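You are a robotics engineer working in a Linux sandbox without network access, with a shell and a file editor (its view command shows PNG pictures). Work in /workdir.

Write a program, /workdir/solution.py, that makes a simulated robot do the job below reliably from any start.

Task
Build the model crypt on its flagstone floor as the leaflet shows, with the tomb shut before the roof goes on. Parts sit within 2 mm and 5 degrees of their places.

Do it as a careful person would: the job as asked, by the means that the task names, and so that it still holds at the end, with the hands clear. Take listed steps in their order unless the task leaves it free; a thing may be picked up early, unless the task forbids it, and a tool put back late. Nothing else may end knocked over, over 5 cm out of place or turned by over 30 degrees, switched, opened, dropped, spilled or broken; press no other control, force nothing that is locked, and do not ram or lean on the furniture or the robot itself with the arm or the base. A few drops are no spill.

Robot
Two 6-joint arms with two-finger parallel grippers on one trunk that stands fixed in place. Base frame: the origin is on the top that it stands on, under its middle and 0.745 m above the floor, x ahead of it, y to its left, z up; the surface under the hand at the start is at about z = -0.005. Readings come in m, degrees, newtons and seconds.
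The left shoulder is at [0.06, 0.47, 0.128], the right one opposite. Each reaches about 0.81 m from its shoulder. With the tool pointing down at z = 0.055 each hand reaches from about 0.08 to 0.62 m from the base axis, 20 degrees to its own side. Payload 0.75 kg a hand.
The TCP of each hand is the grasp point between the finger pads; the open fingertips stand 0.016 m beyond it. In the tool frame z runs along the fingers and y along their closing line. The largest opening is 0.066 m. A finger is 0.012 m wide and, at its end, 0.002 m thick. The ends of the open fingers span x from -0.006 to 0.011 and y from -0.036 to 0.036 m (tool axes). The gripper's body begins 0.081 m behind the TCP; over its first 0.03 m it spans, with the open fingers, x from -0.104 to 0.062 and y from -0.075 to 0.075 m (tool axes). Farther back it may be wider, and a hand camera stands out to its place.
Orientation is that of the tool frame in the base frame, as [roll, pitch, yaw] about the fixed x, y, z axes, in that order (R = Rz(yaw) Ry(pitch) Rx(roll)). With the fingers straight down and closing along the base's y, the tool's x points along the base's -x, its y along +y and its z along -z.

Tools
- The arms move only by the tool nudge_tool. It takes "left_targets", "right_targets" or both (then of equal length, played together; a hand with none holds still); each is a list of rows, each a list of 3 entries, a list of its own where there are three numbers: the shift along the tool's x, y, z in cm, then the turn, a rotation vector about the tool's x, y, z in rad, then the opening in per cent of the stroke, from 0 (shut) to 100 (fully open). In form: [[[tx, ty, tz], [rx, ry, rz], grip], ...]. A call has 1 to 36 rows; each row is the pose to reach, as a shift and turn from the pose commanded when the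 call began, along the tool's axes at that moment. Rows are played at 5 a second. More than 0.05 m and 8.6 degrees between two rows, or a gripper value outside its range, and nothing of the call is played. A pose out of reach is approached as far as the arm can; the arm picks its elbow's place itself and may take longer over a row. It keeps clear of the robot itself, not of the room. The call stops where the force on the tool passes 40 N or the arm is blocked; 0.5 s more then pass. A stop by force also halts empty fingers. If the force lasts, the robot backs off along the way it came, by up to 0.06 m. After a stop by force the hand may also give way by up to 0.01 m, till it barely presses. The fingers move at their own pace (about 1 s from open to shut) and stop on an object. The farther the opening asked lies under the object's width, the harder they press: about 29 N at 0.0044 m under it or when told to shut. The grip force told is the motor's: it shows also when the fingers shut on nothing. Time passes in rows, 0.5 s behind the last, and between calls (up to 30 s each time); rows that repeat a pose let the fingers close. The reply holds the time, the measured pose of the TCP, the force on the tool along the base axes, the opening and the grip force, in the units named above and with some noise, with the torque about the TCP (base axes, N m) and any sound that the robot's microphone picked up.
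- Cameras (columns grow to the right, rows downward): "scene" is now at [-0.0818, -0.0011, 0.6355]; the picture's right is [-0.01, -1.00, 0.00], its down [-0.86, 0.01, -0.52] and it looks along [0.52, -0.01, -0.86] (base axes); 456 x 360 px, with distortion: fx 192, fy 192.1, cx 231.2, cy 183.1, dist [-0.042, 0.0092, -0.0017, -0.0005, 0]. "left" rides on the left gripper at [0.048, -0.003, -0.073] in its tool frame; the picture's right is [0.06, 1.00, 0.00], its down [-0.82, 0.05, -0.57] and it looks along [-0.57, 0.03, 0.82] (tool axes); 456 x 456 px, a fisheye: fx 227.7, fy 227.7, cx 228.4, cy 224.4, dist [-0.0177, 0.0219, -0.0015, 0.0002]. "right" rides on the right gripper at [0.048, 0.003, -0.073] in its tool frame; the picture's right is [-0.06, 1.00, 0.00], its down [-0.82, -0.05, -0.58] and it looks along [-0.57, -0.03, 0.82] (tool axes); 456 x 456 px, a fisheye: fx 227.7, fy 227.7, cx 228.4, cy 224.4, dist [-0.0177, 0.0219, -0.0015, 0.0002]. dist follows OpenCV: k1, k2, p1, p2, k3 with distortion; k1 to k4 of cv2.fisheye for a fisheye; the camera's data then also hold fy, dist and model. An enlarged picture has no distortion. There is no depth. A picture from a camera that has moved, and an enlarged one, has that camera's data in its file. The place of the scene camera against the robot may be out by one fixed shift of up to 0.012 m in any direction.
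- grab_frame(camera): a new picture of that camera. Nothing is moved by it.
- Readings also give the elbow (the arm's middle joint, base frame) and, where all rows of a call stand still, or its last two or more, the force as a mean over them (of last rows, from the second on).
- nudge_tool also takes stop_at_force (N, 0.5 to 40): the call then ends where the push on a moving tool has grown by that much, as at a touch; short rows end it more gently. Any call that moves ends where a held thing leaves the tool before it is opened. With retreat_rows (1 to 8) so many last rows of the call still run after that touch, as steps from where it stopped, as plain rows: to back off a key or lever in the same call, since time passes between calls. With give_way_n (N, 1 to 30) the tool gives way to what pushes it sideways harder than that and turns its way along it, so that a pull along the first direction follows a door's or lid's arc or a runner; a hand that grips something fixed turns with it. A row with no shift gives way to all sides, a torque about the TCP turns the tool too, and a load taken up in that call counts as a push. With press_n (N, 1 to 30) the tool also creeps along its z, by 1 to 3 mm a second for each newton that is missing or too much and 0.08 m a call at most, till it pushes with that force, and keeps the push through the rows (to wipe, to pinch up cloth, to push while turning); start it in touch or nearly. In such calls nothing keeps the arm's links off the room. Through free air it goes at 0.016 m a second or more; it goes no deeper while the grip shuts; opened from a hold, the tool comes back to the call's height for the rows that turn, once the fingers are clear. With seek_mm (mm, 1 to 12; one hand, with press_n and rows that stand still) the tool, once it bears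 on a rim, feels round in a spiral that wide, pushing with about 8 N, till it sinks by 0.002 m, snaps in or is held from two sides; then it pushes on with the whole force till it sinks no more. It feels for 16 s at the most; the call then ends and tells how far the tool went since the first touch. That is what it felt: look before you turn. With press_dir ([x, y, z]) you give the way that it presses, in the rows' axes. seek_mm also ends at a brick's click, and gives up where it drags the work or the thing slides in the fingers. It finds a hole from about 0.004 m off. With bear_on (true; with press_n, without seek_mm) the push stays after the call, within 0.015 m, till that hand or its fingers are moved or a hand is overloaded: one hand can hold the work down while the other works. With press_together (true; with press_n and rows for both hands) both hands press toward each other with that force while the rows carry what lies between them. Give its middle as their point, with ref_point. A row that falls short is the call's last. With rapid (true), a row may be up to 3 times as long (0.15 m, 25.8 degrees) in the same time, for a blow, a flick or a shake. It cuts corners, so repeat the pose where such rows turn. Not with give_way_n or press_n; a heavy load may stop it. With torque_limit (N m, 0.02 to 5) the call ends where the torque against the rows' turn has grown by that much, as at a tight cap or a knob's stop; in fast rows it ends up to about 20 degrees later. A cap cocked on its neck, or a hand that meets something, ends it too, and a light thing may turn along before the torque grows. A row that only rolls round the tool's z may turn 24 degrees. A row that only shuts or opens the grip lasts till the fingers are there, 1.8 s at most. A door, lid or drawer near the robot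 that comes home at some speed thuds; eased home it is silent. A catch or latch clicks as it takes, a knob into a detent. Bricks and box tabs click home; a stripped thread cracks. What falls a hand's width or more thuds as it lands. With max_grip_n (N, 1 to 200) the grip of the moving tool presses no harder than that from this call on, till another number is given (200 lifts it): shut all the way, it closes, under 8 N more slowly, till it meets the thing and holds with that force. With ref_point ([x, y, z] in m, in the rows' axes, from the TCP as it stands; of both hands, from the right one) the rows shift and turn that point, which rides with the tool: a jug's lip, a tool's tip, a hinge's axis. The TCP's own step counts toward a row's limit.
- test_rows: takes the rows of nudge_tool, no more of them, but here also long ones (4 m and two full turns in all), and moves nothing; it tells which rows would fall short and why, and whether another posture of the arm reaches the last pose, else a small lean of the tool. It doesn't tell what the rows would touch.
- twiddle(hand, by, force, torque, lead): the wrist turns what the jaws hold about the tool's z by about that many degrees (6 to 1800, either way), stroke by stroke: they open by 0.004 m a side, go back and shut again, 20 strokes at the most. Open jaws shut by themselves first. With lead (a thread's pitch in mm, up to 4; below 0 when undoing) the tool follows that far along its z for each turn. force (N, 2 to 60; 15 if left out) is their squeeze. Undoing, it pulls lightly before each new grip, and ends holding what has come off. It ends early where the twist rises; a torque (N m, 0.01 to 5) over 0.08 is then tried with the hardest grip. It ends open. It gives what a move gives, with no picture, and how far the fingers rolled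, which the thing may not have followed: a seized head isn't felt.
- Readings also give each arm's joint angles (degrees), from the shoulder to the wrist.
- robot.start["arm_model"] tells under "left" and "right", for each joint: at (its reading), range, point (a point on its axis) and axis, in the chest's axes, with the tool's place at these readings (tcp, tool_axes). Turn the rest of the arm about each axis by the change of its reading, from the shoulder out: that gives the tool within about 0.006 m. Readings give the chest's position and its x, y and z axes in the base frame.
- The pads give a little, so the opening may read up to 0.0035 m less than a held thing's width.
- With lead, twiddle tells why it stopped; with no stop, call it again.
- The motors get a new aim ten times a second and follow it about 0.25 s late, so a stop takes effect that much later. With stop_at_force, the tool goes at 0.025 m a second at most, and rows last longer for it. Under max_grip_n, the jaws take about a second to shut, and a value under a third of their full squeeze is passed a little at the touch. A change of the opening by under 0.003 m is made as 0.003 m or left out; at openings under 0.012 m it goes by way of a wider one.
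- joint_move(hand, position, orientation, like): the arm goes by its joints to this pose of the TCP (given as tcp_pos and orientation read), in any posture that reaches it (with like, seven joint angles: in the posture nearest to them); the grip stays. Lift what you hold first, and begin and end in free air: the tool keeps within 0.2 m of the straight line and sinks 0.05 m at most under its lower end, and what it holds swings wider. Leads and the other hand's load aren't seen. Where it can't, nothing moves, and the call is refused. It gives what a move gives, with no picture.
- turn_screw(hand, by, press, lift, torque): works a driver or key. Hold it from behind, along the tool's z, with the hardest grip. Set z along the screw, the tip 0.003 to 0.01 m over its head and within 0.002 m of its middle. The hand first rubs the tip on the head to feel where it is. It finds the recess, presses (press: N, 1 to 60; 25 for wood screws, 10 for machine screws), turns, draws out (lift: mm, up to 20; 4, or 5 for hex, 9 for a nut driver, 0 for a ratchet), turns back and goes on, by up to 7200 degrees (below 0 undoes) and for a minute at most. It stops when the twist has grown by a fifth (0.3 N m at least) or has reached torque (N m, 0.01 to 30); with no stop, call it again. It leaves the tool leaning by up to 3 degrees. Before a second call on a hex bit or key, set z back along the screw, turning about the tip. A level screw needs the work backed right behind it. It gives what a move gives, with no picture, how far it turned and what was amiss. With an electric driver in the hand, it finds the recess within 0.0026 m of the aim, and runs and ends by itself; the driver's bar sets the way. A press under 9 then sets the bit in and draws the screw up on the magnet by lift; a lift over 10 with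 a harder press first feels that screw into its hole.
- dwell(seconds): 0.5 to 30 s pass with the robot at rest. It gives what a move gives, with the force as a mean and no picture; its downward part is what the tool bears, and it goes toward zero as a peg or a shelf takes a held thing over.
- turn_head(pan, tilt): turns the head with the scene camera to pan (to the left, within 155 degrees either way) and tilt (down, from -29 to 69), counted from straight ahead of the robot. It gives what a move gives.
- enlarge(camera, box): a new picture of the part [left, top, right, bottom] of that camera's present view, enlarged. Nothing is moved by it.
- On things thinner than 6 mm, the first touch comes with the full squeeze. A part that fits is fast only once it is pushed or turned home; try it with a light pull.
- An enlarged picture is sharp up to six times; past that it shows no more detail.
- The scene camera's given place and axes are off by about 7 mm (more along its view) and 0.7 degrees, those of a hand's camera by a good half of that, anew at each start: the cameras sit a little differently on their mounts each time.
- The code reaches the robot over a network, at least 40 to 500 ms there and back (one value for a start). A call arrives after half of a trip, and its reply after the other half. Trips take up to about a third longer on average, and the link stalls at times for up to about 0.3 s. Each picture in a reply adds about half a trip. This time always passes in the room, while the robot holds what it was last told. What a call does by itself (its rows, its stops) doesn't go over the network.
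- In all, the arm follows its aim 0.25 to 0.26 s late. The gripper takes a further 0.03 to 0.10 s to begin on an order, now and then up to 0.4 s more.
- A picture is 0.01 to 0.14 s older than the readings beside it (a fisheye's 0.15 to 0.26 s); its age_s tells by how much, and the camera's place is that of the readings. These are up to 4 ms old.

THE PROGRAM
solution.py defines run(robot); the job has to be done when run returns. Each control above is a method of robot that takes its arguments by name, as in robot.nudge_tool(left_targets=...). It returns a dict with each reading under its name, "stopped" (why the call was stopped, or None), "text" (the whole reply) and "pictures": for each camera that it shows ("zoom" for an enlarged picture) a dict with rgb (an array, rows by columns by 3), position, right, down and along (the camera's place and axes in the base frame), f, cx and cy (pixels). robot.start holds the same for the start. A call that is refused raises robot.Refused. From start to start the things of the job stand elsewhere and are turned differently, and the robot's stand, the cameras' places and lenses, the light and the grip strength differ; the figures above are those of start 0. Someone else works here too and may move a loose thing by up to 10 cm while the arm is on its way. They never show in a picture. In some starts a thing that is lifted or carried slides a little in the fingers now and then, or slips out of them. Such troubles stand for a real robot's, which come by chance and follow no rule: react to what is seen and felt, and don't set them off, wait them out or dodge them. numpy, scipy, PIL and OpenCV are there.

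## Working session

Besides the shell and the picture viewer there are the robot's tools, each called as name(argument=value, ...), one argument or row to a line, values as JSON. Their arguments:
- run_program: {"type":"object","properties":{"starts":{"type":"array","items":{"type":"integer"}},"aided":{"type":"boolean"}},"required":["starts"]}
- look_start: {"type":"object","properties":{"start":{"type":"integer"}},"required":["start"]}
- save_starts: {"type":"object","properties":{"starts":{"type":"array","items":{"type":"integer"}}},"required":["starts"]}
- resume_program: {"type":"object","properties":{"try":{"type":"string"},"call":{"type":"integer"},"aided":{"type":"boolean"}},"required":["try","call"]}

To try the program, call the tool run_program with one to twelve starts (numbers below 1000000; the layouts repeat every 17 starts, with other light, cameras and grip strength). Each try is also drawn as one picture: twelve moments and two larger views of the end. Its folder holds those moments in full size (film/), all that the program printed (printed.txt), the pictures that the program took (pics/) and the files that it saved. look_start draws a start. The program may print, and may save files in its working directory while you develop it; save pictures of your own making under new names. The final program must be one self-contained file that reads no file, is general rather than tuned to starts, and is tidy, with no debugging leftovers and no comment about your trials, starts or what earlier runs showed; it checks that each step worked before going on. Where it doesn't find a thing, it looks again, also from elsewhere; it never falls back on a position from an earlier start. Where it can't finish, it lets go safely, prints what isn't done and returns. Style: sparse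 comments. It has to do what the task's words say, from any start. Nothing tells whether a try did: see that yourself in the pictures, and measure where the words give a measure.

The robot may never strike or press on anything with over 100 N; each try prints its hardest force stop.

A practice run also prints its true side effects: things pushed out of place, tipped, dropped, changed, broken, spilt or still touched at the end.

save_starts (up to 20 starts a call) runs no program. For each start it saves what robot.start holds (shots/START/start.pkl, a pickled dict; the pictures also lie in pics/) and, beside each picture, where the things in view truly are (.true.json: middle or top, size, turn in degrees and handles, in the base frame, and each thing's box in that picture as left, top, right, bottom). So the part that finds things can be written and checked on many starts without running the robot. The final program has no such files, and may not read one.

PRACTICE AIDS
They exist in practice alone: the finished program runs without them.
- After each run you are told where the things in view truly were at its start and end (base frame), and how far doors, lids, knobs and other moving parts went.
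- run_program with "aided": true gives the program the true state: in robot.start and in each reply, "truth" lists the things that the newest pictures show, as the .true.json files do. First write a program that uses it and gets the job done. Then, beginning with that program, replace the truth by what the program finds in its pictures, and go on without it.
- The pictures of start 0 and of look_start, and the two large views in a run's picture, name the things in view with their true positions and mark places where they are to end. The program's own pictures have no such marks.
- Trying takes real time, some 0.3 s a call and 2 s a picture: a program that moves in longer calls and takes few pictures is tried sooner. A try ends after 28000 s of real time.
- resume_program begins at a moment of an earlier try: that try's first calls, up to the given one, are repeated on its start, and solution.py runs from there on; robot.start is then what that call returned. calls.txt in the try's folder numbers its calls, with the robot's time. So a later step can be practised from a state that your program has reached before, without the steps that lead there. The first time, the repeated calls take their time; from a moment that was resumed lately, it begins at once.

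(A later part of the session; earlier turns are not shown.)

```bash
cd /workdir && cat src/i_build.py src/z_dev.py
```

```text
# ---------------------------------------------------------------- the job

SLAB = 14 * MM


def ball(centre, radius):
    return centre + radius * unit(np.array(list(itertools.product((-1, 0, 1), repeat=3)), float))


def home(arm):
    """Aside, with the camera looking inward."""
    y = SHOULDER[arm.side][1]
    return pose((0.39, y, 0.22), rz(math.copysign(90, -y) * DEG) @ ry(math.pi))


def best(fits, lead=0.0):
    """The best of the fits, the first being given a lead."""
    return max(fits, key=lambda fit: fit.score + lead * (fit is fits[0]))


def misfit(thing, T, ideal):
    """How far the thing at T is from the ideal pose: sideways and upward in mm, and in degrees."""
    ideal = thing.kind.nearest(ideal, T)
    shift = (apply(T, thing.shape.middle) - apply(ideal, thing.shape.middle)) / MM
    turn = delta(ideal, T)[3:] * (1, 1, thing.kind.fold != ROUND)
    return np.array([norm(shift[:2]), abs(shift[2]), norm(turn) / DEG])


class Builder:
    def __init__(self, robot):
        self.robot, self.bench, self.head = robot, Bench(), Head(robot)
        self.arms = [Arm(robot, side) for side in SHOULDER]
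        self.overview, self.inspected = None, True

    # getting about

    def move(self, arm, T, opening=None):
        for other in self.arms:
            if other is not arm:
                self.park(other)
        arm.travel(route(arm, T, Terrain(self.bench, [arm.held])), opening=opening)
        arm.bias = np.zeros(6)

    def park(self, arm):
        if norm(arm.T[:3, 3] - home(arm)[:3, 3]) > 0.04:
            arm.travel(route(arm, home(arm), Terrain(self.bench, [arm.held])))
        if arm.held:
            arm.held.T = arm.T @ arm.hold

    def look_at(self, arm, target, radius, distance, swing=0, tilt=20, roll=0):
        """Looks at the target with the hand's camera, tilted as near to tilt as the arm allows."""
        out = target - SHOULDER[arm.side]
        tilts = sorted(range(-40, 61, 5), key=lambda t: abs(t - tilt))
        turns = [rz(math.atan2(out[1], out[0]) + swing * DEG) @ ry((180 - t) * DEG) @ rz(roll * DEG) for t in tilts]
        poses = np.array([pose(target - R @ (arm.eye[:3, 3] + distance * unit((-0.3, 0, 0.95))), R) for R in turns])
        q = arm.joints(poses)
        room = np.minimum(q - LIMITS[0] - (0, 0, 20 * DEG, 0, 0, 0), LIMITS[1] - q).min(1)
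        slack = Terrain(self.bench).slack(poses, STROKE, (0, 5, 5, 0))
        self.move(arm, poses[np.argmax(np.minimum(room, 0.05) + 20 * np.minimum(slack, 0.01))], STROKE)
        return arm.look(ball(target, radius))

    # finding

    def survey(self):
        """Looks over the whole bench with the scene camera."""
        for arm in self.arms:
            self.park(arm)
        pts = np.mgrid[-0.01:0.65:0.02, -0.6:0.61:0.02, 0:1].reshape(3, -1).T
        self.overview = Overview(self.head.look(pts[np.abs(pts[:, 1]) < 0.36 + pts[:, 0]]))
        if self.bench.things:
            self.bench.recheck(self.overview)
        else:
            self.head.fix = self.bench.set_up(self.overview)
        self.bench.look_for_missing(self.overview)
        note('survey', keep('survey', self.overview.view, self, None), {k.name: self.bench.missing(k) for k in PARTS + (WALL_RACK, PILLAR_RACK) if self.bench.missing(k)}, [(t.name, round(float(t.score), 2)) for t in self.bench.things if 0 < t.score < .45 and not t.goal])  #dev

    def hunt(self, swing):
        """Looks for missing parts with the hands' cameras, first near where one was lost."""
        spots = [(x, y, MAT) for x in (0.14, 0.31, 0.48) for y in (-0.38, -0.19, 0, 0.19, 0.38) if x > 0.2 or 0 < abs(y) < 0.3]
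        spots.append(apply(self.bench.floor.T, (0.02, 0, 0)))
        for spot in sorted(np.array(spots), key=lambda p: norm(p - self.bench.lost_at)):
            if not any(map(self.bench.missing, PARTS)):
                return
            arm = self.arms[int(spot[1] < swing / 200)]
            view = self.look_at(arm, spot, 0.14, 0.29, swing, 10)
            self.bench.look_for_missing(Overview(view, self.overview, [(finger_shape(arm.width), arm.T)]))
            note('hunt', spot / MM, keep('hunt', view, self, arm), {k.name: self.bench.missing(k) for k in PARTS if self.bench.missing(k)}, self.bench.things[-1].score)  #dev

    def calibrate(self, arm):
        """Learns where the hand truly is by looking at the floor from several sides."""
        floor, rng = self.bench.floor.T, np.random.default_rng(0)
        shape = self.bench.crypt()
        tiles = [pose((i * 19.6 * MM, j * 19.4 * MM, 0)) for i, j in itertools.product((-1, 0, 1), repeat=2)]
        for angles in ((0, 20, 0), (-15, 30, 70), (10, 30, 150), (15, 30, -70), (0, 45, -10),
                       (0, 10, 40), (-10, 35, -40), (20, 25, 20)):
            view = self.look_at(arm, floor[:3, 3], 0.13, 0.25 if arm.sightings else 0.28, *angles)
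            sights, L = [(view, self.cover(arm, *self.bench.built))], compact(arm.uncertainty(floor[:3, 3]))
            starts = [moved(floor, 0.7 * L @ rng.normal(size=6)) for _ in range(30 if len(arm.sightings) < 2 else 6)]
            fit = best([Fit(shape, T, L / 2, sights) for T in [floor] + starts])
            fit = best([Fit(shape, fit.T @ tile, spread(5, 2), sights, False) for tile in tiles])
            note('cal', arm.side, fit.score, delta(floor, fit.T) / U)  #dev
            if fit.score > 0.42:
                arm.learn(view, fit.T, floor, fit.L)
            if arm.calibrated:
                return arm.find_tips()
        raise Trouble("the %s hand does not see the floor" % arm.side)

    # measuring

    def cover(self, arm, *subjects):
        if arm.held:
            arm.held.T = arm.T @ arm.hold
        return self.bench.cover(*subjects) + [(finger_shape(arm.width), arm.T, 0.7 * MM)]

    def sight(self, arm, view, thing, T, L):
        """Fits the thing near T; L is the spread about its middle."""
        L = carried(L, -T[:3, :3] @ thing.shape.middle)
        return Fit(thing.shape, T, L, [(view, self.cover(arm, thing))], even=True)

    def identify(self, arm, view, thing):
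        """Measures a loose part afresh, which may lean or lie the other way round."""
        kind, flat = thing.kind, spread((3.5, 3.5, 1.5), (0.3, 0.3, 3))
        level = kind.levelled(thing.T)
        fit = best([self.sight(arm, view, thing, shifted(level, d), flat) for d in [0 * EX] + list(MM * np.array(circle(5, 0, n=4)))])
        fit = best([self.sight(arm, view, thing, kind.levelled(fit.T) @ twin, flat) for twin in kind.twins(fit.T)], 0.01)
        starts = [fit.T, thing.T]
        first = fit.score  #dev
        if fit.score < 0.48 or np.abs(thing.T[2, :3]).max() < 0.99:
            axes = rz(math.atan2(*thing.T[1::-1, 2]) if abs(thing.T[2, 2]) < 0.99 else yaw_of(thing.T)).T[:2]
            starts += [kind.turned(thing.T, axis * angle * DEG) for axis in axes for angle in (-28, -14, 14, 28)]
        leaning = best([self.sight(arm, view, thing, T, spread(4, 6)) for T in starts])
        if leaning.score > fit.score + 0.06:
            fit = best([self.sight(arm, view, thing, leaning.T @ twin, spread(1.5, 3)) for twin in kind.twins(leaning.T)], 0.01)
        note('identify', thing.name, first, leaning.score, fit.share, delta(thing.T, fit.T) / U, keep('identify', view, self, arm, thing, fit.T))  #dev
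        if fit.score < 0.34 or fit.share < 0.2:
            self.bench.mistakes.append(thing)
            raise Trouble("the %s is not where it was" % thing.name)
        thing.T = fit.T

    def check_neighbours(self, arm, view, thing):
        for other in self.bench.things:
            if other is not thing and not other.goal and other.kind not in (FLOOR, LEAFLET):
                if other.shape.distance(apply(inv(other.T), [thing.middle]))[0] < 0.05:
                    fit = self.sight(arm, view, other, other.T, spread(2.5, 1.5))
                    if fit.score > 0.42 and fit.share > 0.25:
                        other.T = fit.T

    def check_crypt(self, arm, view):
        """Measures where the floor stands with all that is built on it."""
        floor, shape, sights = self.bench.floor.T, self.bench.crypt(), [(view, self.cover(arm, *self.bench.built))]
        fit = Fit(shape, floor, compact(np.c_[spread(1, 0.3), arm.uncertainty(floor[:3, 3])]), sights)
        if fit.score < 0.45:
            fit = best([fit, Fit(shape, floor, spread((4, 4, 2), (0.4, 0.4, 2)), sights)], 0.05)
        note('  crypt', fit.score, fit.n, delta(floor, fit.T) / U)  #dev
        if fit.n > 60:
            if fit.score < 0.3:
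                raise Trouble("the floor is not where it was")
            self.bench.move_floor(fit.T)

    def side_sights(self, arm):
        """A hand sees a held slab edge on. This adds the camera that best sees its face, set true by the crypt."""
        def worth(viewer):
            eye = viewer.camera[:3, 3]
            shown = ~covered(eye, apply(thing.T, thing.shape.vertices), hand + self.cover(arm, thing))
            return shown.mean() * (0.2 + abs(unit(eye - thing.middle) @ arm.T[:3, 1]))

        thing, floor, hand = arm.held, self.bench.floor.T, [(HAND_BODY, arm.T, 4 * MM)]
        viewer = max([self.head] + [other for other in self.arms if not other.held], key=worth)
        view = viewer.look(ball((thing.middle + floor[:3, 3]) / 2, 0.085 if viewer is self.head else 0.11))
        if viewer is not self.head:
            hand.append((finger_shape(viewer.width), viewer.T, 2 * MM))
        sights = [(view, hand + self.cover(arm, *self.bench.built))]
        fit = Fit(self.bench.crypt(), floor, spread(3.5, 0.5), sights)
        note('  side', getattr(viewer, 'side', 'head'), worth(viewer), fit.score, delta(floor, fit.T) / U)  #dev
        view.T = floor @ inv(fit.T) @ view.T
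        return [(view, hand + self.cover(arm, thing))] if fit.score > 0.25 else []

    def check_hold(self, arm, view, more=()):
        """Measures how the part sits in the fingers."""
        def near(T, shift, turn):
            L = carried(spread((shift, 0.6, shift), (1.2, turn, 1.2), arm.T[:3, :3]), T[:3, 3] - pinch[:3, 3])
            return Fit(thing.shape, T, L, [(view, self.cover(arm, thing)), *more], even=True)

        thing, T, pinch = arm.held, arm.T @ arm.hold, arm.T @ pose(TIP - 4 * MM * EZ)
        fits = [near(T, 1, 1.5), near(T, 1, 6), near(T, 4, 6)]
        if fits[0].share < 0.2:
            return
        fit = best(fits, 0.08 if arm.width < SLAB and not more else 0.015)
        if fit.score < 0.42:
            slides = [pinch @ pose(EZ * z * MM, ry(a * DEG)) @ inv(pinch) for a in range(-75, 76, 15) for z in (0, 7)]
            fits += [near(slide @ T, 4, 6) for slide in slides]
            fit = best([fit] + [other for other in fits if other.n > 0.6 * fit.n], 0.06)
        note('  hold', fit.score, np.array([100 * f.score for f in fits[:3]]), fit.share, delta(arm.hold, inv(arm.T) @ fit.T) / U, *[keep('hold', v, self, arm, thing, fit.T) for v in [view] + [m[0] for m in more]])  #dev
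        if fit.score < 0.26 or arm.width < 4 * MM:
            raise Trouble("the %s sits badly in the fingers" % thing.name)
        thing.T, arm.hold = fit.T, inv(arm.T) @ fit.T

    def check_seated(self, arm, view, thing):
        """Tells whether a part sits in its place, or None if it is hidden."""
        ideal = thing.kind.nearest(self.bench.floor.T @ thing.goal.T, thing.T)
        snug = self.sight(arm, view, thing, ideal, spread((0.7, 0.7, 0.25), (0.5, 0.5, 2)))
        fit = best([snug, self.sight(arm, view, thing, thing.T, spread(2, 3.5))], 0.06)
        ray = unit(thing.middle - view.T[:3, 3])
        depth = (apply(fit.T, thing.shape.middle) - apply(ideal, thing.shape.middle)) @ ray
        T = shifted(fit.T, -ray * np.clip(depth, -3 * MM, 3 * MM))  # one picture tells depth only roughly
        off = misfit(thing, T, ideal)
        note('  seated', thing.name, snug.score, fit.score, snug.share, off, depth / MM)  #dev
        if snug.share < 0.2:
            return None
        if fit.score > 0.3:
            thing.T = T
        return bool(fit.score > 0.24 and np.all(off < np.array((1.6, 1.8, 4)) * (1 if thing.tries < 3 else 1.25)))

    def inspect(self):
        """Looks over the crypt, from more sides where there is doubt, and takes misplaced parts for loose again."""
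        centre, parts = apply(self.bench.floor.T, (0, 0, 0.04)), self.bench.built[1:]
        near, far = sorted(self.arms, key=lambda a: norm(a.T[:3, 3] - centre))
        verdicts = {thing: [] for thing in parts}
        for arm, swing in ((near, 0), (near, 25), (far, 0)):
            view = self.look_at(arm, centre, 0.115, 0.21, swing, 20 + swing / 2)
            self.check_crypt(arm, view)
            for thing in parts:
                verdicts[thing].append(self.check_seated(arm, view, thing))
            parts = [t for t in parts if verdicts[t].count(False) >= max(verdicts[t].count(True), 1)]
            note('INSPECT', [t.name for t in parts], keep('inspect', view, self, arm))  #dev
            if not parts:
                break
        roofed = any(t.kind is ROOF and t not in parts for t in self.bench.built)
        for thing in parts:
            if not (roofed and np.all(thing.goal.T[:3, 3] < (0.01, 1, 0.05))):
                print("The %s is out of its place." % thing.name)
                thing.goal = None
        self.inspected = True

    # handling

    def hover(self, arm, T, pts, within):
        """Brings the tool down onto T through free air, again until the points that ride with it land true."""
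        for tries in range(7):
            aim = moved(T, arm.bias)
            above = shifted(aim, EZ * 2.5 * MM)
            arm.follow(arm.line(arm.T, above) + arm.line(above, aim), pace=0.006)
            miss = apply(arm.T, pts) - apply(T, pts)
            arm.bias -= delta(T, arm.T) * (0.3, 0.3, 0.5, 0.3, 0.3, 0.3)
            if norm(miss * (1, 1, 0.3)).max() < within * (1 + 0.12 * tries):
                break
        note('  hover', tries + 1, miss.mean(0) / MM, arm.bias / U)  #dev

    def lower(self, arm, T, bottom, give=4 * MM):
        """Sinks toward the height bottom over the tool pose T until the part bears; returns the height reached."""
        height = level = arm.T[2, 3] - T[2, 3]
        while level > bottom and height - level < give:
            level = max(min(level - 2 * MM, height - 8 * MM), bottom)
            arm.follow(arm.line(arm.T, moved(shifted(T, EZ * level), arm.bias)), pace=0.004)
            height = arm.T[2, 3] - T[2, 3]
            note('  lower', level / MM, delta(T, arm.T) / U)  #dev
        return height

    def pick(self, leg):
        """Takes hold of the part; returns False if a close look calls for another plan."""
        arm, thing, widths = leg.arm, leg.thing, np.array([leg.width])
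        thing.T = leg.start
        planned = thing.T @ leg.G
        planned_tier = Terrain(self.bench, [thing]).tiers(planned[None], widths)[0]
        rise = np.clip(0.012 - Terrain(self.bench).slack(planned[None], STROKE, (0, 3, 3, 0))[0], 0.04, 0.1)
        self.move(arm, shifted(planned, EZ * rise), STROKE)
        view = arm.look(ball(thing.middle, thing.shape.radius + 0.015))
        self.identify(arm, view, thing)
        self.check_neighbours(arm, view, thing)
        T = thing.T @ leg.G
        tier, change = Terrain(self.bench, [thing]).tiers(T[None], widths)[0], delta(planned, T)
        if tier > max(planned_tier, 1) or norm(change[3:]) > 10 * DEG or not np.isfinite(strain(arm, T[None])[0]):
            return False
        above = shifted(T, EZ * (arm.T[2, 3] - T[2, 3] - 5 * MM))
        clear = apply(thing.T, thing.shape.vertices)[:, 2].max() - apply(T, TIP)[2] + 3 * MM
        near = shifted(T, EZ * (clear + 4 * MM)) if tier else T
        arm.travel(arm.line(arm.T, above) + arm.line(above, near), pace=0.012, wait=2,
                   opening=min(leg.width + 2 * TIERS[tier][0], STROKE))
        if tier:
            self.hover(arm, shifted(T, EZ * clear), TIP[None], 1.1 * MM)
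            arm.follow(arm.line(arm.T, moved(T, arm.bias)), pace=0.006)
        view = arm.look(ball(thing.middle, thing.shape.radius))
        fit = self.sight(arm, view, thing, thing.T, spread(1, (0.3, 0.3, 0.8)))
        note('  down', tier, fit.score, delta(thing.T, fit.T) / U, delta(T, arm.T) / U)  #dev
        if fit.score < 0.28:
            raise Trouble("the %s is not between the fingers" % thing.name)
        if norm((fit.T @ leg.G - arm.T)[:3, 3]) > 1.8 * MM:
            self.hover(arm, fit.T @ leg.G, TIP[None], 1.4 * MM)
        error = delta(pose(TIP), inv(arm.T) @ fit.T @ leg.G @ pose(TIP))
        arm.grip(0, 4)
        note('  grip', arm.width / MM, error / U)  #dev
        if not -4.5 * MM < arm.width - leg.width < 1.5 * MM:
            arm.grip(min(max(arm.width, leg.width) + 6 * MM, STROKE))
            raise Trouble("the fingers did not close on the " + thing.name)
        arm.held, arm.hold = thing, moved(pose(TIP), error * (1, 0, 1, 0, 1, 0)) @ pose(-TIP) @ inv(leg.G)
        return True

    def look_below(self, arm, end):
        shape = arm.held.shape
        return arm.look(np.r_[apply(arm.T @ arm.hold, shape.vertices), ball(end[:3, 3], shape.radius + 0.025)])

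    def guided(self, goal, thing):
        """The goal's pose, shifted and turned toward the parts that take the thing."""
        floor = self.bench.floor.T
        ideal = thing.kind.nearest(floor @ goal.T, thing.T)
        meant, found = [], []
        for host in (t for t in self.bench.things if t.goal in goal.hosts):
            place = host.kind.nearest(floor @ host.goal.T, host.T)
            pts = [(0, 0, 0.056)] if host.kind is PILLAR else apply(inv(place), ball(ideal[:3, 3], 0.02))
            meant += list(apply(place, pts))
            found += list(apply(host.T, pts))
        if not meant:
            return ideal
        a, b = meant - np.mean(meant, 0), found - np.mean(found, 0)
        turn = np.cross(a, b)[:, 2].sum() / (np.sum(a[:, :2] ** 2) + 1e-9)
        return moved(ideal, 0.7 * np.r_[(np.mean(found, 0) - np.mean(meant, 0))[:2], 0, 0, 0, turn])

    def take_aim(self, arm, goal, hosts=()):
        """The tool pose that seats the held part, and how far above their seat the part's corners are."""
        thing = arm.held
        view = self.look_below(arm, self.bench.floor.T @ goal.T)
        self.check_crypt(arm, view)
        self.check_hold(arm, view, self.side_sights(arm) if arm.width < SLAB else [])
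        for host in self.bench.built:
            if host.goal in hosts and self.check_seated(arm, view, host) is False and not self.inspected:
                raise Trouble("the %s may be out of its place" % host.name)
        end = self.guided(goal, thing)
        T = end @ inv(arm.hold)
        if Terrain(self.bench, [thing]).slack(T[None], arm.width + MM, (0, 0, 0, 0))[0] < -3 * MM:
            raise Trouble("the %s slid too far in the fingers" % thing.name)
        return T, (apply(thing.T, thing.shape.vertices) - apply(end, thing.shape.vertices))[:, 2]

    def seat(self, arm, goal):
        """Pushes on as long as the part sinks, and tells whether it got home."""
        last, stalls = np.inf, 0
        while True:
            T, heights = self.take_aim(arm, goal)
            top = heights.max()
            note('  seat', top / MM, heights.mean() / MM, delta(T, arm.T) / U)  #dev
            stalls, last = stalls + (top > last - MM), min(top, last)
            if heights.mean() < (1.3 + 0.45 * stalls) * MM and top < 2.8 * MM:
                self.lower(arm, T, -3.5 * MM)
                return True
            inside = top < max(goal.entry - 5 * MM, 2.8 * MM)
            if top > goal.entry - 1.2 * MM or stalls > 2 * inside:
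                return False
            self.lower(arm, T, max(top - (30 if inside else 7) * MM, -5 * MM), (4 + 3 * stalls) * MM)

    def insert(self, arm, goal, end):
        thing = arm.held
        self.move(arm, shifted(end @ inv(arm.hold), EZ * (goal.entry + 0.012)))
        foot = thing.shape.vertices[thing.shape.vertices[:, 2] < thing.shape.low[2] + MM]
        inward = unit((SHOULDER[arm.side] - end[:3, 3]) * (1, 1, 0))
        for attempt in range(12):
            T, _ = self.take_aim(arm, goal, goal.hosts)
            around = rz(2.4 * attempt) @ EX * 0.7 * MM * math.sqrt(max(attempt - 1, 0))
            self.hover(arm, shifted(T, around + EZ * (goal.entry + 2 * MM)), apply(arm.hold, foot), 0.85 * MM)
            self.inspected = False
            # In one quick stroke the part is in before the arm can stray; a pressed arm gives way outward.
            stroke = MM * inward + EZ * (T[2, 3] + goal.entry - 6.5 * MM - arm.T[2, 3])
            arm.follow([arm.joints(moved(shifted(arm.T, stroke), arm.bias))])
            if self.seat(arm, goal):
                note('INSERTED', thing.name, attempt + 1)  #dev
                return
            arm.rise(T[2, 3] + goal.entry + 8 * MM - arm.T[2, 3], 0.004)
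        raise Trouble("the %s does not go in" % thing.name)

    def release(self, arm):
        thing, T = arm.held, arm.T
        thing.T = T @ arm.hold
        tier = Terrain(self.bench, [thing]).tiers(shifted(T, 2 * MM * EZ)[None], np.array([arm.width + MM]))[0]
        arm.follow([arm.q], rest=0)
        arm.held = None
        arm.grip(min(arm.width + MM + 2 * TIERS[min(tier, 2)][0], STROKE), 3)
        arm.rise(0.045)

    def set_down(self, arm, T, rise):
        """Lowers the part onto the bench, which it should meet at the tool pose T."""
        end = T @ arm.hold
        self.move(arm, shifted(T, rise * EZ))
        with contextlib.suppress(Trouble):
            self.check_hold(arm, self.look_below(arm, end))
        T = end @ inv(arm.hold)
        if self.lower(arm, T, 8 * MM) < 12 * MM:
            self.lower(arm, T, -5 * MM, 2.5 * MM)
        self.release(arm)

    def carry_out(self, leg):
        arm, thing = leg.arm, leg.thing
        note('LEG', arm.side, thing.name, 'to', leg.goal and leg.goal.T[:3, 3] / MM, leg.cost, np.arccos(-np.array([(X @ leg.G)[2, 2] for X in (leg.start, leg.end)]).clip(-1, 1)) / DEG)  #dev
        if not self.pick(leg):
            return
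        mishap(self, leg)  #dev
        if not leg.goal:
            return self.set_down(arm, leg.end @ inv(arm.hold), 0.015)
        self.insert(arm, leg.goal, leg.end)
        thing.goal, thing.tries = leg.goal, thing.tries + 1
        self.release(arm)
        view = arm.look(ball(thing.middle, thing.shape.radius + 0.025))
        self.check_crypt(arm, view)
        seated = self.check_seated(arm, view, thing)
        keep('seated', view, self, arm, thing, thing.T)  #dev
        if not seated:
            self.inspect()

    # recovering

    def withdraw(self, arm):
        """Gets the hand off the work, and finds out whether it still holds its part."""
        if arm.reply["stopped"]:
            arm.back_off()
        elif arm.held and arm.T[2, 3] < 0.15:
            arm.rise(0.15 - arm.T[2, 3], 0.006)
        if arm.held:
            arm.grip(0, 5)
            arm.held.goal, arm.held.T = None, arm.T @ arm.hold
            if arm.width < 4 * MM:
                print("The %s slipped out." % arm.held.name)
                self.bench.forget(arm.held)
                arm.held, self.inspected = None, False

    def put_away(self, arm):
        """Puts what the hand holds down in a free place."""
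        terrain = Terrain(self.bench, [arm.held])
        places = stopovers(arm.held.kind, [arm], terrain)
        tools = np.concatenate([place.poses for place in places]) @ inv(arm.hold)
        cost = strain(arm, tools) + 4 * tools[:, 2, 2] + 4.0 ** terrain.tiers(tools, np.full(len(tools), arm.width))
        cost += np.repeat([place.extra for place in places], arm.held.kind.fold)
        self.set_down(arm, tools[cost.argmin()], 0.03)

    def take_stock(self, setbacks):
        for arm in self.arms:
            self.withdraw(arm)
        self.survey()
        for arm in self.arms:
            if arm.held:
                self.put_away(arm)
        for arm in self.arms[::-1]:
            if setbacks % 5 == 4:
                arm.unlearn()
            if not arm.calibrated:
                self.calibrate(arm)
        self.hunt((0, 25, -25)[setbacks // 2 % 3])
        if not self.inspected:
            self.inspect()

    # the whole

    def open_goals(self):
        done = [t.goal for t in self.bench.things]
        return [goal for goal in GOALS if goal not in done]

    def advance(self, setbacks):
        """Makes one move of the leaflet's first unfinished step."""
        todo = self.open_goals()
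        if not self.inspected and (not todo or todo[0].name == "roof"):
            return self.inspect()
        goals = [goal for step in STEPS for goal in step if todo[0] in step and goal in todo]
        self.carry_out(next_leg(self.bench, self.arms, goals, max(setbacks - 1, 0)))

    def build(self):
        fewest, setbacks, idle, upset = len(GOALS), 0, 0, True
        while idle < 20 and (self.open_goals() or not self.inspected):
            idle += 1
            try:
                if upset:
                    self.take_stock(setbacks)
                    upset = False
                checkpoint(self)  #dev
                self.advance(setbacks)
            except (Trouble, self.robot.Refused) as trouble:
                print("Looking again:", trouble)
                setbacks, upset = setbacks + 1, True
            if len(self.open_goals()) < fewest:
                fewest, setbacks, idle = len(self.open_goals()), 0, 0

    def finish(self):
        for arm in 2 * self.arms:
            with contextlib.suppress(Trouble, self.robot.Refused):
                self.withdraw(arm)
                if arm.held:
                    self.put_away(arm)
                self.park(arm)


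def run(robot):
    builder = Builder(robot)
    builder = resumed(builder, robot)  #dev
    try:
        builder.build()
    finally:
        builder.finish()
    left = builder.open_goals()
    print("Not done: " + ", ".join(goal.name for goal in left) if left else "The crypt is built.")


import pickle, time, os  #dev
np.set_printoptions(linewidth=220, suppress=True, precision=1)  #dev
U = np.r_[[MM] * 3, [DEG] * 3]  #dev
DEV = {'n': 0, 'b': None, 'cp': 0}  #dev
def clock():  #dev
    return max(a.reply['clock'] for a in DEV['b'].arms) if DEV['b'] else 0  #dev
def note(*a):  #dev
    print('%.0f' % clock(), *['%.2f' % x if isinstance(x, (float, np.floating)) else '[' + ' '.join('%.1f' % v for v in x) + ']' if isinstance(x, np.ndarray) else x for x in a], flush=True)  #dev
def keep(tag, view, b, arm, thing=None, T=None):  #dev
    DEV['n'] += 1  #dev
    pickle.dump(dict(tag=tag, view=dict(view.__dict__, soft=None), things=[(t.name, t.T, t is thing, bool(t.goal)) for t in b.bench.things], T=T, mat=(b.bench.mat, b.bench.mat_half), tool=arm and arm.T, width=arm and arm.width), open('k%03d.pkl' % DEV['n'], 'wb'))  #dev
    return 'k%d' % DEV['n']  #dev
def moves(a, before, aims):  #dev
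    import sys; names = [sys._getframe(k).f_code.co_name for k in (2, 3, 4)]  #dev
    pickle.dump(dict(side=a.side, q0=before[0], aim0=before[1], aims=np.array(aims), q=a.q, learnt=a.learnt.copy(), band=a.band(a.q), clock=a.reply['clock'], by=names, force=a.reply[a.side + '_ft_force'], torque=a.reply[a.side + '_torque'], held=a.held and a.held.name), open('moves.pkl', 'ab'))  #dev
def checkpoint(b):  #dev
    arms = [{k: v for k, v in a.__dict__.items() if k not in ('robot', 'reply')} for a in b.arms]  #dev
    things = [(t.kind.name, t.name, t.T, None, GOALS.index(t.goal) if t.goal else None) for t in b.bench.things]  #dev
    pickle.dump((arms, things, dict(b.bench.__dict__, things=[], mistakes=[]), b.head.fix), open('cp%07.1f.pkl' % clock(), 'wb'))  #dev
def resumed(b, robot, path=None):  #dev
    DEV['b'] = b  #dev
    if path or robot.start['clock'] > 1:  #dev
        arms, things, bench, b.head.fix = pickle.load(open(path or '/workdir/dev/resume.pkl', 'rb'))  #dev
        for a, d in zip(b.arms, arms): a.__dict__.update(d)  #dev
        b.bench.__dict__.update(bench)  #dev
        for kind, name, T, L, goal in things:  #dev
            t = Thing({k.name: k for k in PARTS + (FLOOR, LEAFLET, PILLAR_RACK, WALL_RACK)}[kind], T)  #dev
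            t.name, t.shape, t.goal = name, WALL_SHAPES.get(name, t.shape), None if goal is None else GOALS[goal]  #dev
            b.bench.things.append(t)  #dev
    return b  #dev
def mishap(b, leg): pass  #dev
_run = run  #dev
def run(robot):  #dev
    import traceback  #dev
    if robot.start['clock'] > 1: robot.start = dict(robot.dwell(seconds=1), pictures={s: robot.grab_frame(camera=s)['pictures'][s] for s in SHOULDER})  #dev
    try: _run(robot)  #dev
    except Exception: print(traceback.format_exc())  #dev
    print(' ' * 2000)  #dev
```

```bash
cd /workdir && cat src/e_fit.py
```

```text
# ---------------------------------------------------------------- fitting shapes to edges

def spread(shift, turn, axes=None):
    """Square root of a pose covariance, from deviations in mm and degrees along the given axes."""
    axes = np.eye(3) if axes is None else axes
    return np.kron(np.eye(2), axes) * np.r_[np.ones(3) * shift * MM, np.ones(3) * turn * DEG]


def carried(L, arm):
    """The spread L of a rigid motion, taken at a point that lies arm away."""
    return np.r_[L[:3] + np.cross(L[3:].T, arm).T, L[3:]]


def root(C):
    w, v = np.linalg.eigh(C)
    return v * np.sqrt(np.maximum(w, 0))


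def compact(L):
    return root(L @ L.T)


def covered(eye, pts, cover):
    """Which points are hidden by the cover, a list of shapes with their poses and margins."""
    hidden = np.zeros(len(pts), bool)
    if len(pts):
        axis = unit(pts.mean(0) - eye)
        cone = math.acos(min((unit(pts - eye) @ axis).min(), 1))
        for shape, T, grow in cover:
            d = apply(T, shape.middle) - eye
            far = math.sqrt(d @ d)
            if d @ axis > far * math.cos(cone + math.asin(min(1.1 * shape.radius / far, 1))):
                hidden |= shape.hides((eye - T[:3, 3]) @ T[:3, :3], (pts - T[:3, 3]) @ T[:3, :3], grow)
    return hidden


class Edges:
    """The edges that a picture shows across the visible marks of a shape at the pose T."""

    def __init__(self, view, shape, T, reach, cover=(), count=500):
        eye = view.T[:3, 3]
        pixel = norm(apply(T, shape.middle) - eye) / view.f
        m = shape.seen(apply(inv(T), eye), max(3 * pixel, shape.radius / 60))
        pts = apply(T, m[:, :3])
        uv = view.project(pts)
        along = view.project(pts + m[:, 3:6] @ T[:3, :3].T * pixel) - uv
        keep = view.holds(uv, 3) & ((pts - eye) @ view.T[:3, 2] > 0.02) & (norm(along) > 0.12)
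        keep[keep] = ~covered(eye, pts[keep], cover)
        self.share = keep.sum() / max(len(m), 1)
        keep = thinned(np.flatnonzero(keep), count)
        self.n, self.reach = len(keep), reach
        self.marks, self.uv, pts, along = m[keep], uv[keep], pts[keep], along[keep]
        self.weight, along = np.minimum(norm(along), 1), unit(along)
        self.normal = np.c_[-along[:, 1], along[:, 0]]
        p = (pts - eye) @ view.T[:3, :3]
        g = np.c_[self.normal, -np.sum(self.normal * p[:, :2], 1) / p[:, 2]] * view.f / p[:, 2:] @ view.T[:3, :3].T
        self.J = np.c_[g, np.cross(pts - T[:3, 3], g)]
        dark = np.sign(np.sum(g * (self.marks[:, 12:15] @ T[:3, :3].T), 1))

        s = np.arange(-reach - 2, reach + 3)
        grid = self.uv[:, None, None] + s[:, None] * self.normal[:, None, None]
        rows = sample(view.soft, grid + np.array([-1.5, 0, 1.5])[:, None, None] * along[:, None, None])
        profile = rows.mean(1)
        slope = (profile[:, 2:] - profile[:, :-2]) / 2
        power = norm(slope)
        lengthwise = norm(rows[:, 2, 2:-2] - rows[:, 0, 2:-2]) / 3
        a, b, c = power[:, :-2], power[:, 1:-1], power[:, 2:]
        peak = (b > a) & (b >= c) & (slope[:, 1:-1].sum(2) * dark[:, None] <= 0)
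        faint = view.grain + profile[:, 2:-2].mean(2) / 80
        strength = peak * b ** 2 / (b ** 2 + faint ** 2 + 3 * lengthwise ** 2) * (0.7 + 0.3 * b / (b + 15))
        halo = cv2.dilate(np.ascontiguousarray(b), np.ones((1, 9))) if self.n else b
        strength *= np.minimum(1, 4 * b / (halo + 1e-6))
        where = s[2:-2] + (a - c) / np.minimum(2 * (a - 2 * b + c), -1e-6) * peak
        best = np.argsort(-strength, 1)[:, :3 + reach // 3]
        self.at, self.strength = np.take_along_axis(where, best, 1), np.take_along_axis(strength, best, 1)

    def even_out(self):
        """Gives more weight to the few marks that alone tell something about the pose."""
        leverage = np.sum(self.J @ np.linalg.pinv(self.J.T * self.weight @ self.J, 1e-9) * self.J, 1)
        weight = self.weight * np.clip(leverage / np.median(leverage), 0.7, 8)
        self.weight = weight * self.weight.sum() / weight.sum()
        return self

    def support(self, d, blur):
        return self.strength * np.exp(-0.5 * ((self.at - (self.J @ d)[:, None]) / blur) ** 2)

    def scores(self, D, blur):
        s = np.arange(-2 * self.reach - 1, 2 * self.reach + 2, dtype=np.float32) / 2
        table = (self.strength[..., None] * np.exp(-0.5 * ((self.at[..., None] - s) / blur) ** 2)).max(1)
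        table[:, [0, -1]] = 0
        column = np.clip(2 * (self.J @ D) + len(s) // 2 + 0.5, 0, len(s) - 1).astype(int)
        return self.weight @ np.take_along_axis(table, column, 1)

    def equations(self, d, blur):
        w = self.support(d, blur)
        total = w.sum(1)
        aim = (w * self.at).sum(1) / (total + 1e-9)
        JW = self.J.T * self.weight * total / (total + 0.25)
        return JW @ self.J, JW @ aim


class Fit:
    """The pose near T, within the spread L, at which a shape's edges lie best on those of the pictures.

    sights lists pairs of a view and what covers it. score is the share of the visible edges that was found.
    """

    def __init__(self, shape, T, L, sights, search=True, even=False):
        self.T, self.score, self.n, self.share, self.L = T, 0.0, 0, 0.0, L
        x = np.zeros(L.shape[1])
        rng = np.random.default_rng(0)

        def gather(reach, count):
            found = [Edges(view, shape, moved(T, L @ x), reach, cover, count) for view, cover in sights]
            return [e.even_out() if even else e for e in found if e.n >= 8]

        def settle(y, blurs):
            for blur in blurs:
                H, b = map(sum, zip(*[e.equations(L @ (y - x), blur) for e in found]))
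                H, b = L.T @ H @ L / (2 * blur) ** 2, L.T @ b / (2 * blur) ** 2
                y = np.linalg.solve(H + np.eye(len(x)), b + H @ x)
            return y, H + np.eye(len(x))

        def merit(y):
            return sum(e.weight @ e.support(L @ (y - x), 1.0).max(1) for e in found) / total - 0.004 * y @ y

        found = gather(4, 300)
        width = np.eye(len(x))
        for _ in range(2 * search):
            if not found:
                return
            doubt = max(np.percentile(norm(e.J @ L @ width), 85) for e in found)
            if doubt < 1.2:
                break
            found = gather(int(min(3 * doubt + 3, 60)), 300)
            if not found:
                return
            total = sum(e.weight.sum() for e in found)
            Y = x[:, None] + 1.2 * width @ rng.normal(size=(len(x), 1200))
            Y[:, 0] = x
            metric = sum((e.J @ L).T @ (e.J @ L) for e in found) / sum(e.n for e in found)
            for blur in np.geomspace(np.clip(doubt / 3, 1.5, 5), 1.2, 4):
                value = sum(e.scores(L @ (Y - x[:, None]), blur) for e in found) / total - 0.004 * np.sum(Y * Y, 0)
                Y = Y[:, np.argsort(-value)[:300]]
                Z, elite = Y.T @ root(metric), []
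                free = np.ones(len(Z), bool)
                while free.any() and len(elite) < 20:
                    elite.append(np.argmax(free))
                    free &= norm(Z - Z[elite[-1]]) > 0.8 * blur
                top = Y[:, elite]
                jitter = root(inv(4 * np.eye(len(x)) + metric * 3 / blur ** 2))
                Y = np.c_[top, np.repeat(top, 30, 1) + jitter @ rng.normal(size=(len(x), 30 * len(elite)))]
            x = max((settle(y, (2, 1.5, 1.2, 1))[0] for y in top.T[:8]), key=merit)
            width = root(inv(np.eye(len(x)) + metric * 40 / doubt ** 2))
        for blurs in ((2, 1.5, 1.2, 1), (1, 0.8, 0.7, 0.7)):
            found = gather(5, 700)
            if not found:
                return
            y, H = settle(x, blurs)
            total = sum(e.weight.sum() for e in found)
            self.hits = found[0].support(L @ (y - x), 1.0).max(1)
            score, x = merit(y) + 0.004 * y @ y, y
        self.T, self.score, self.strain = moved(T, L @ x), score, math.sqrt(x @ x)
        self.n, self.share = sum(e.n for e in found), max(e.share for e in found)
        self.L = L @ root(inv(H))
        self.edges = found[0]
```

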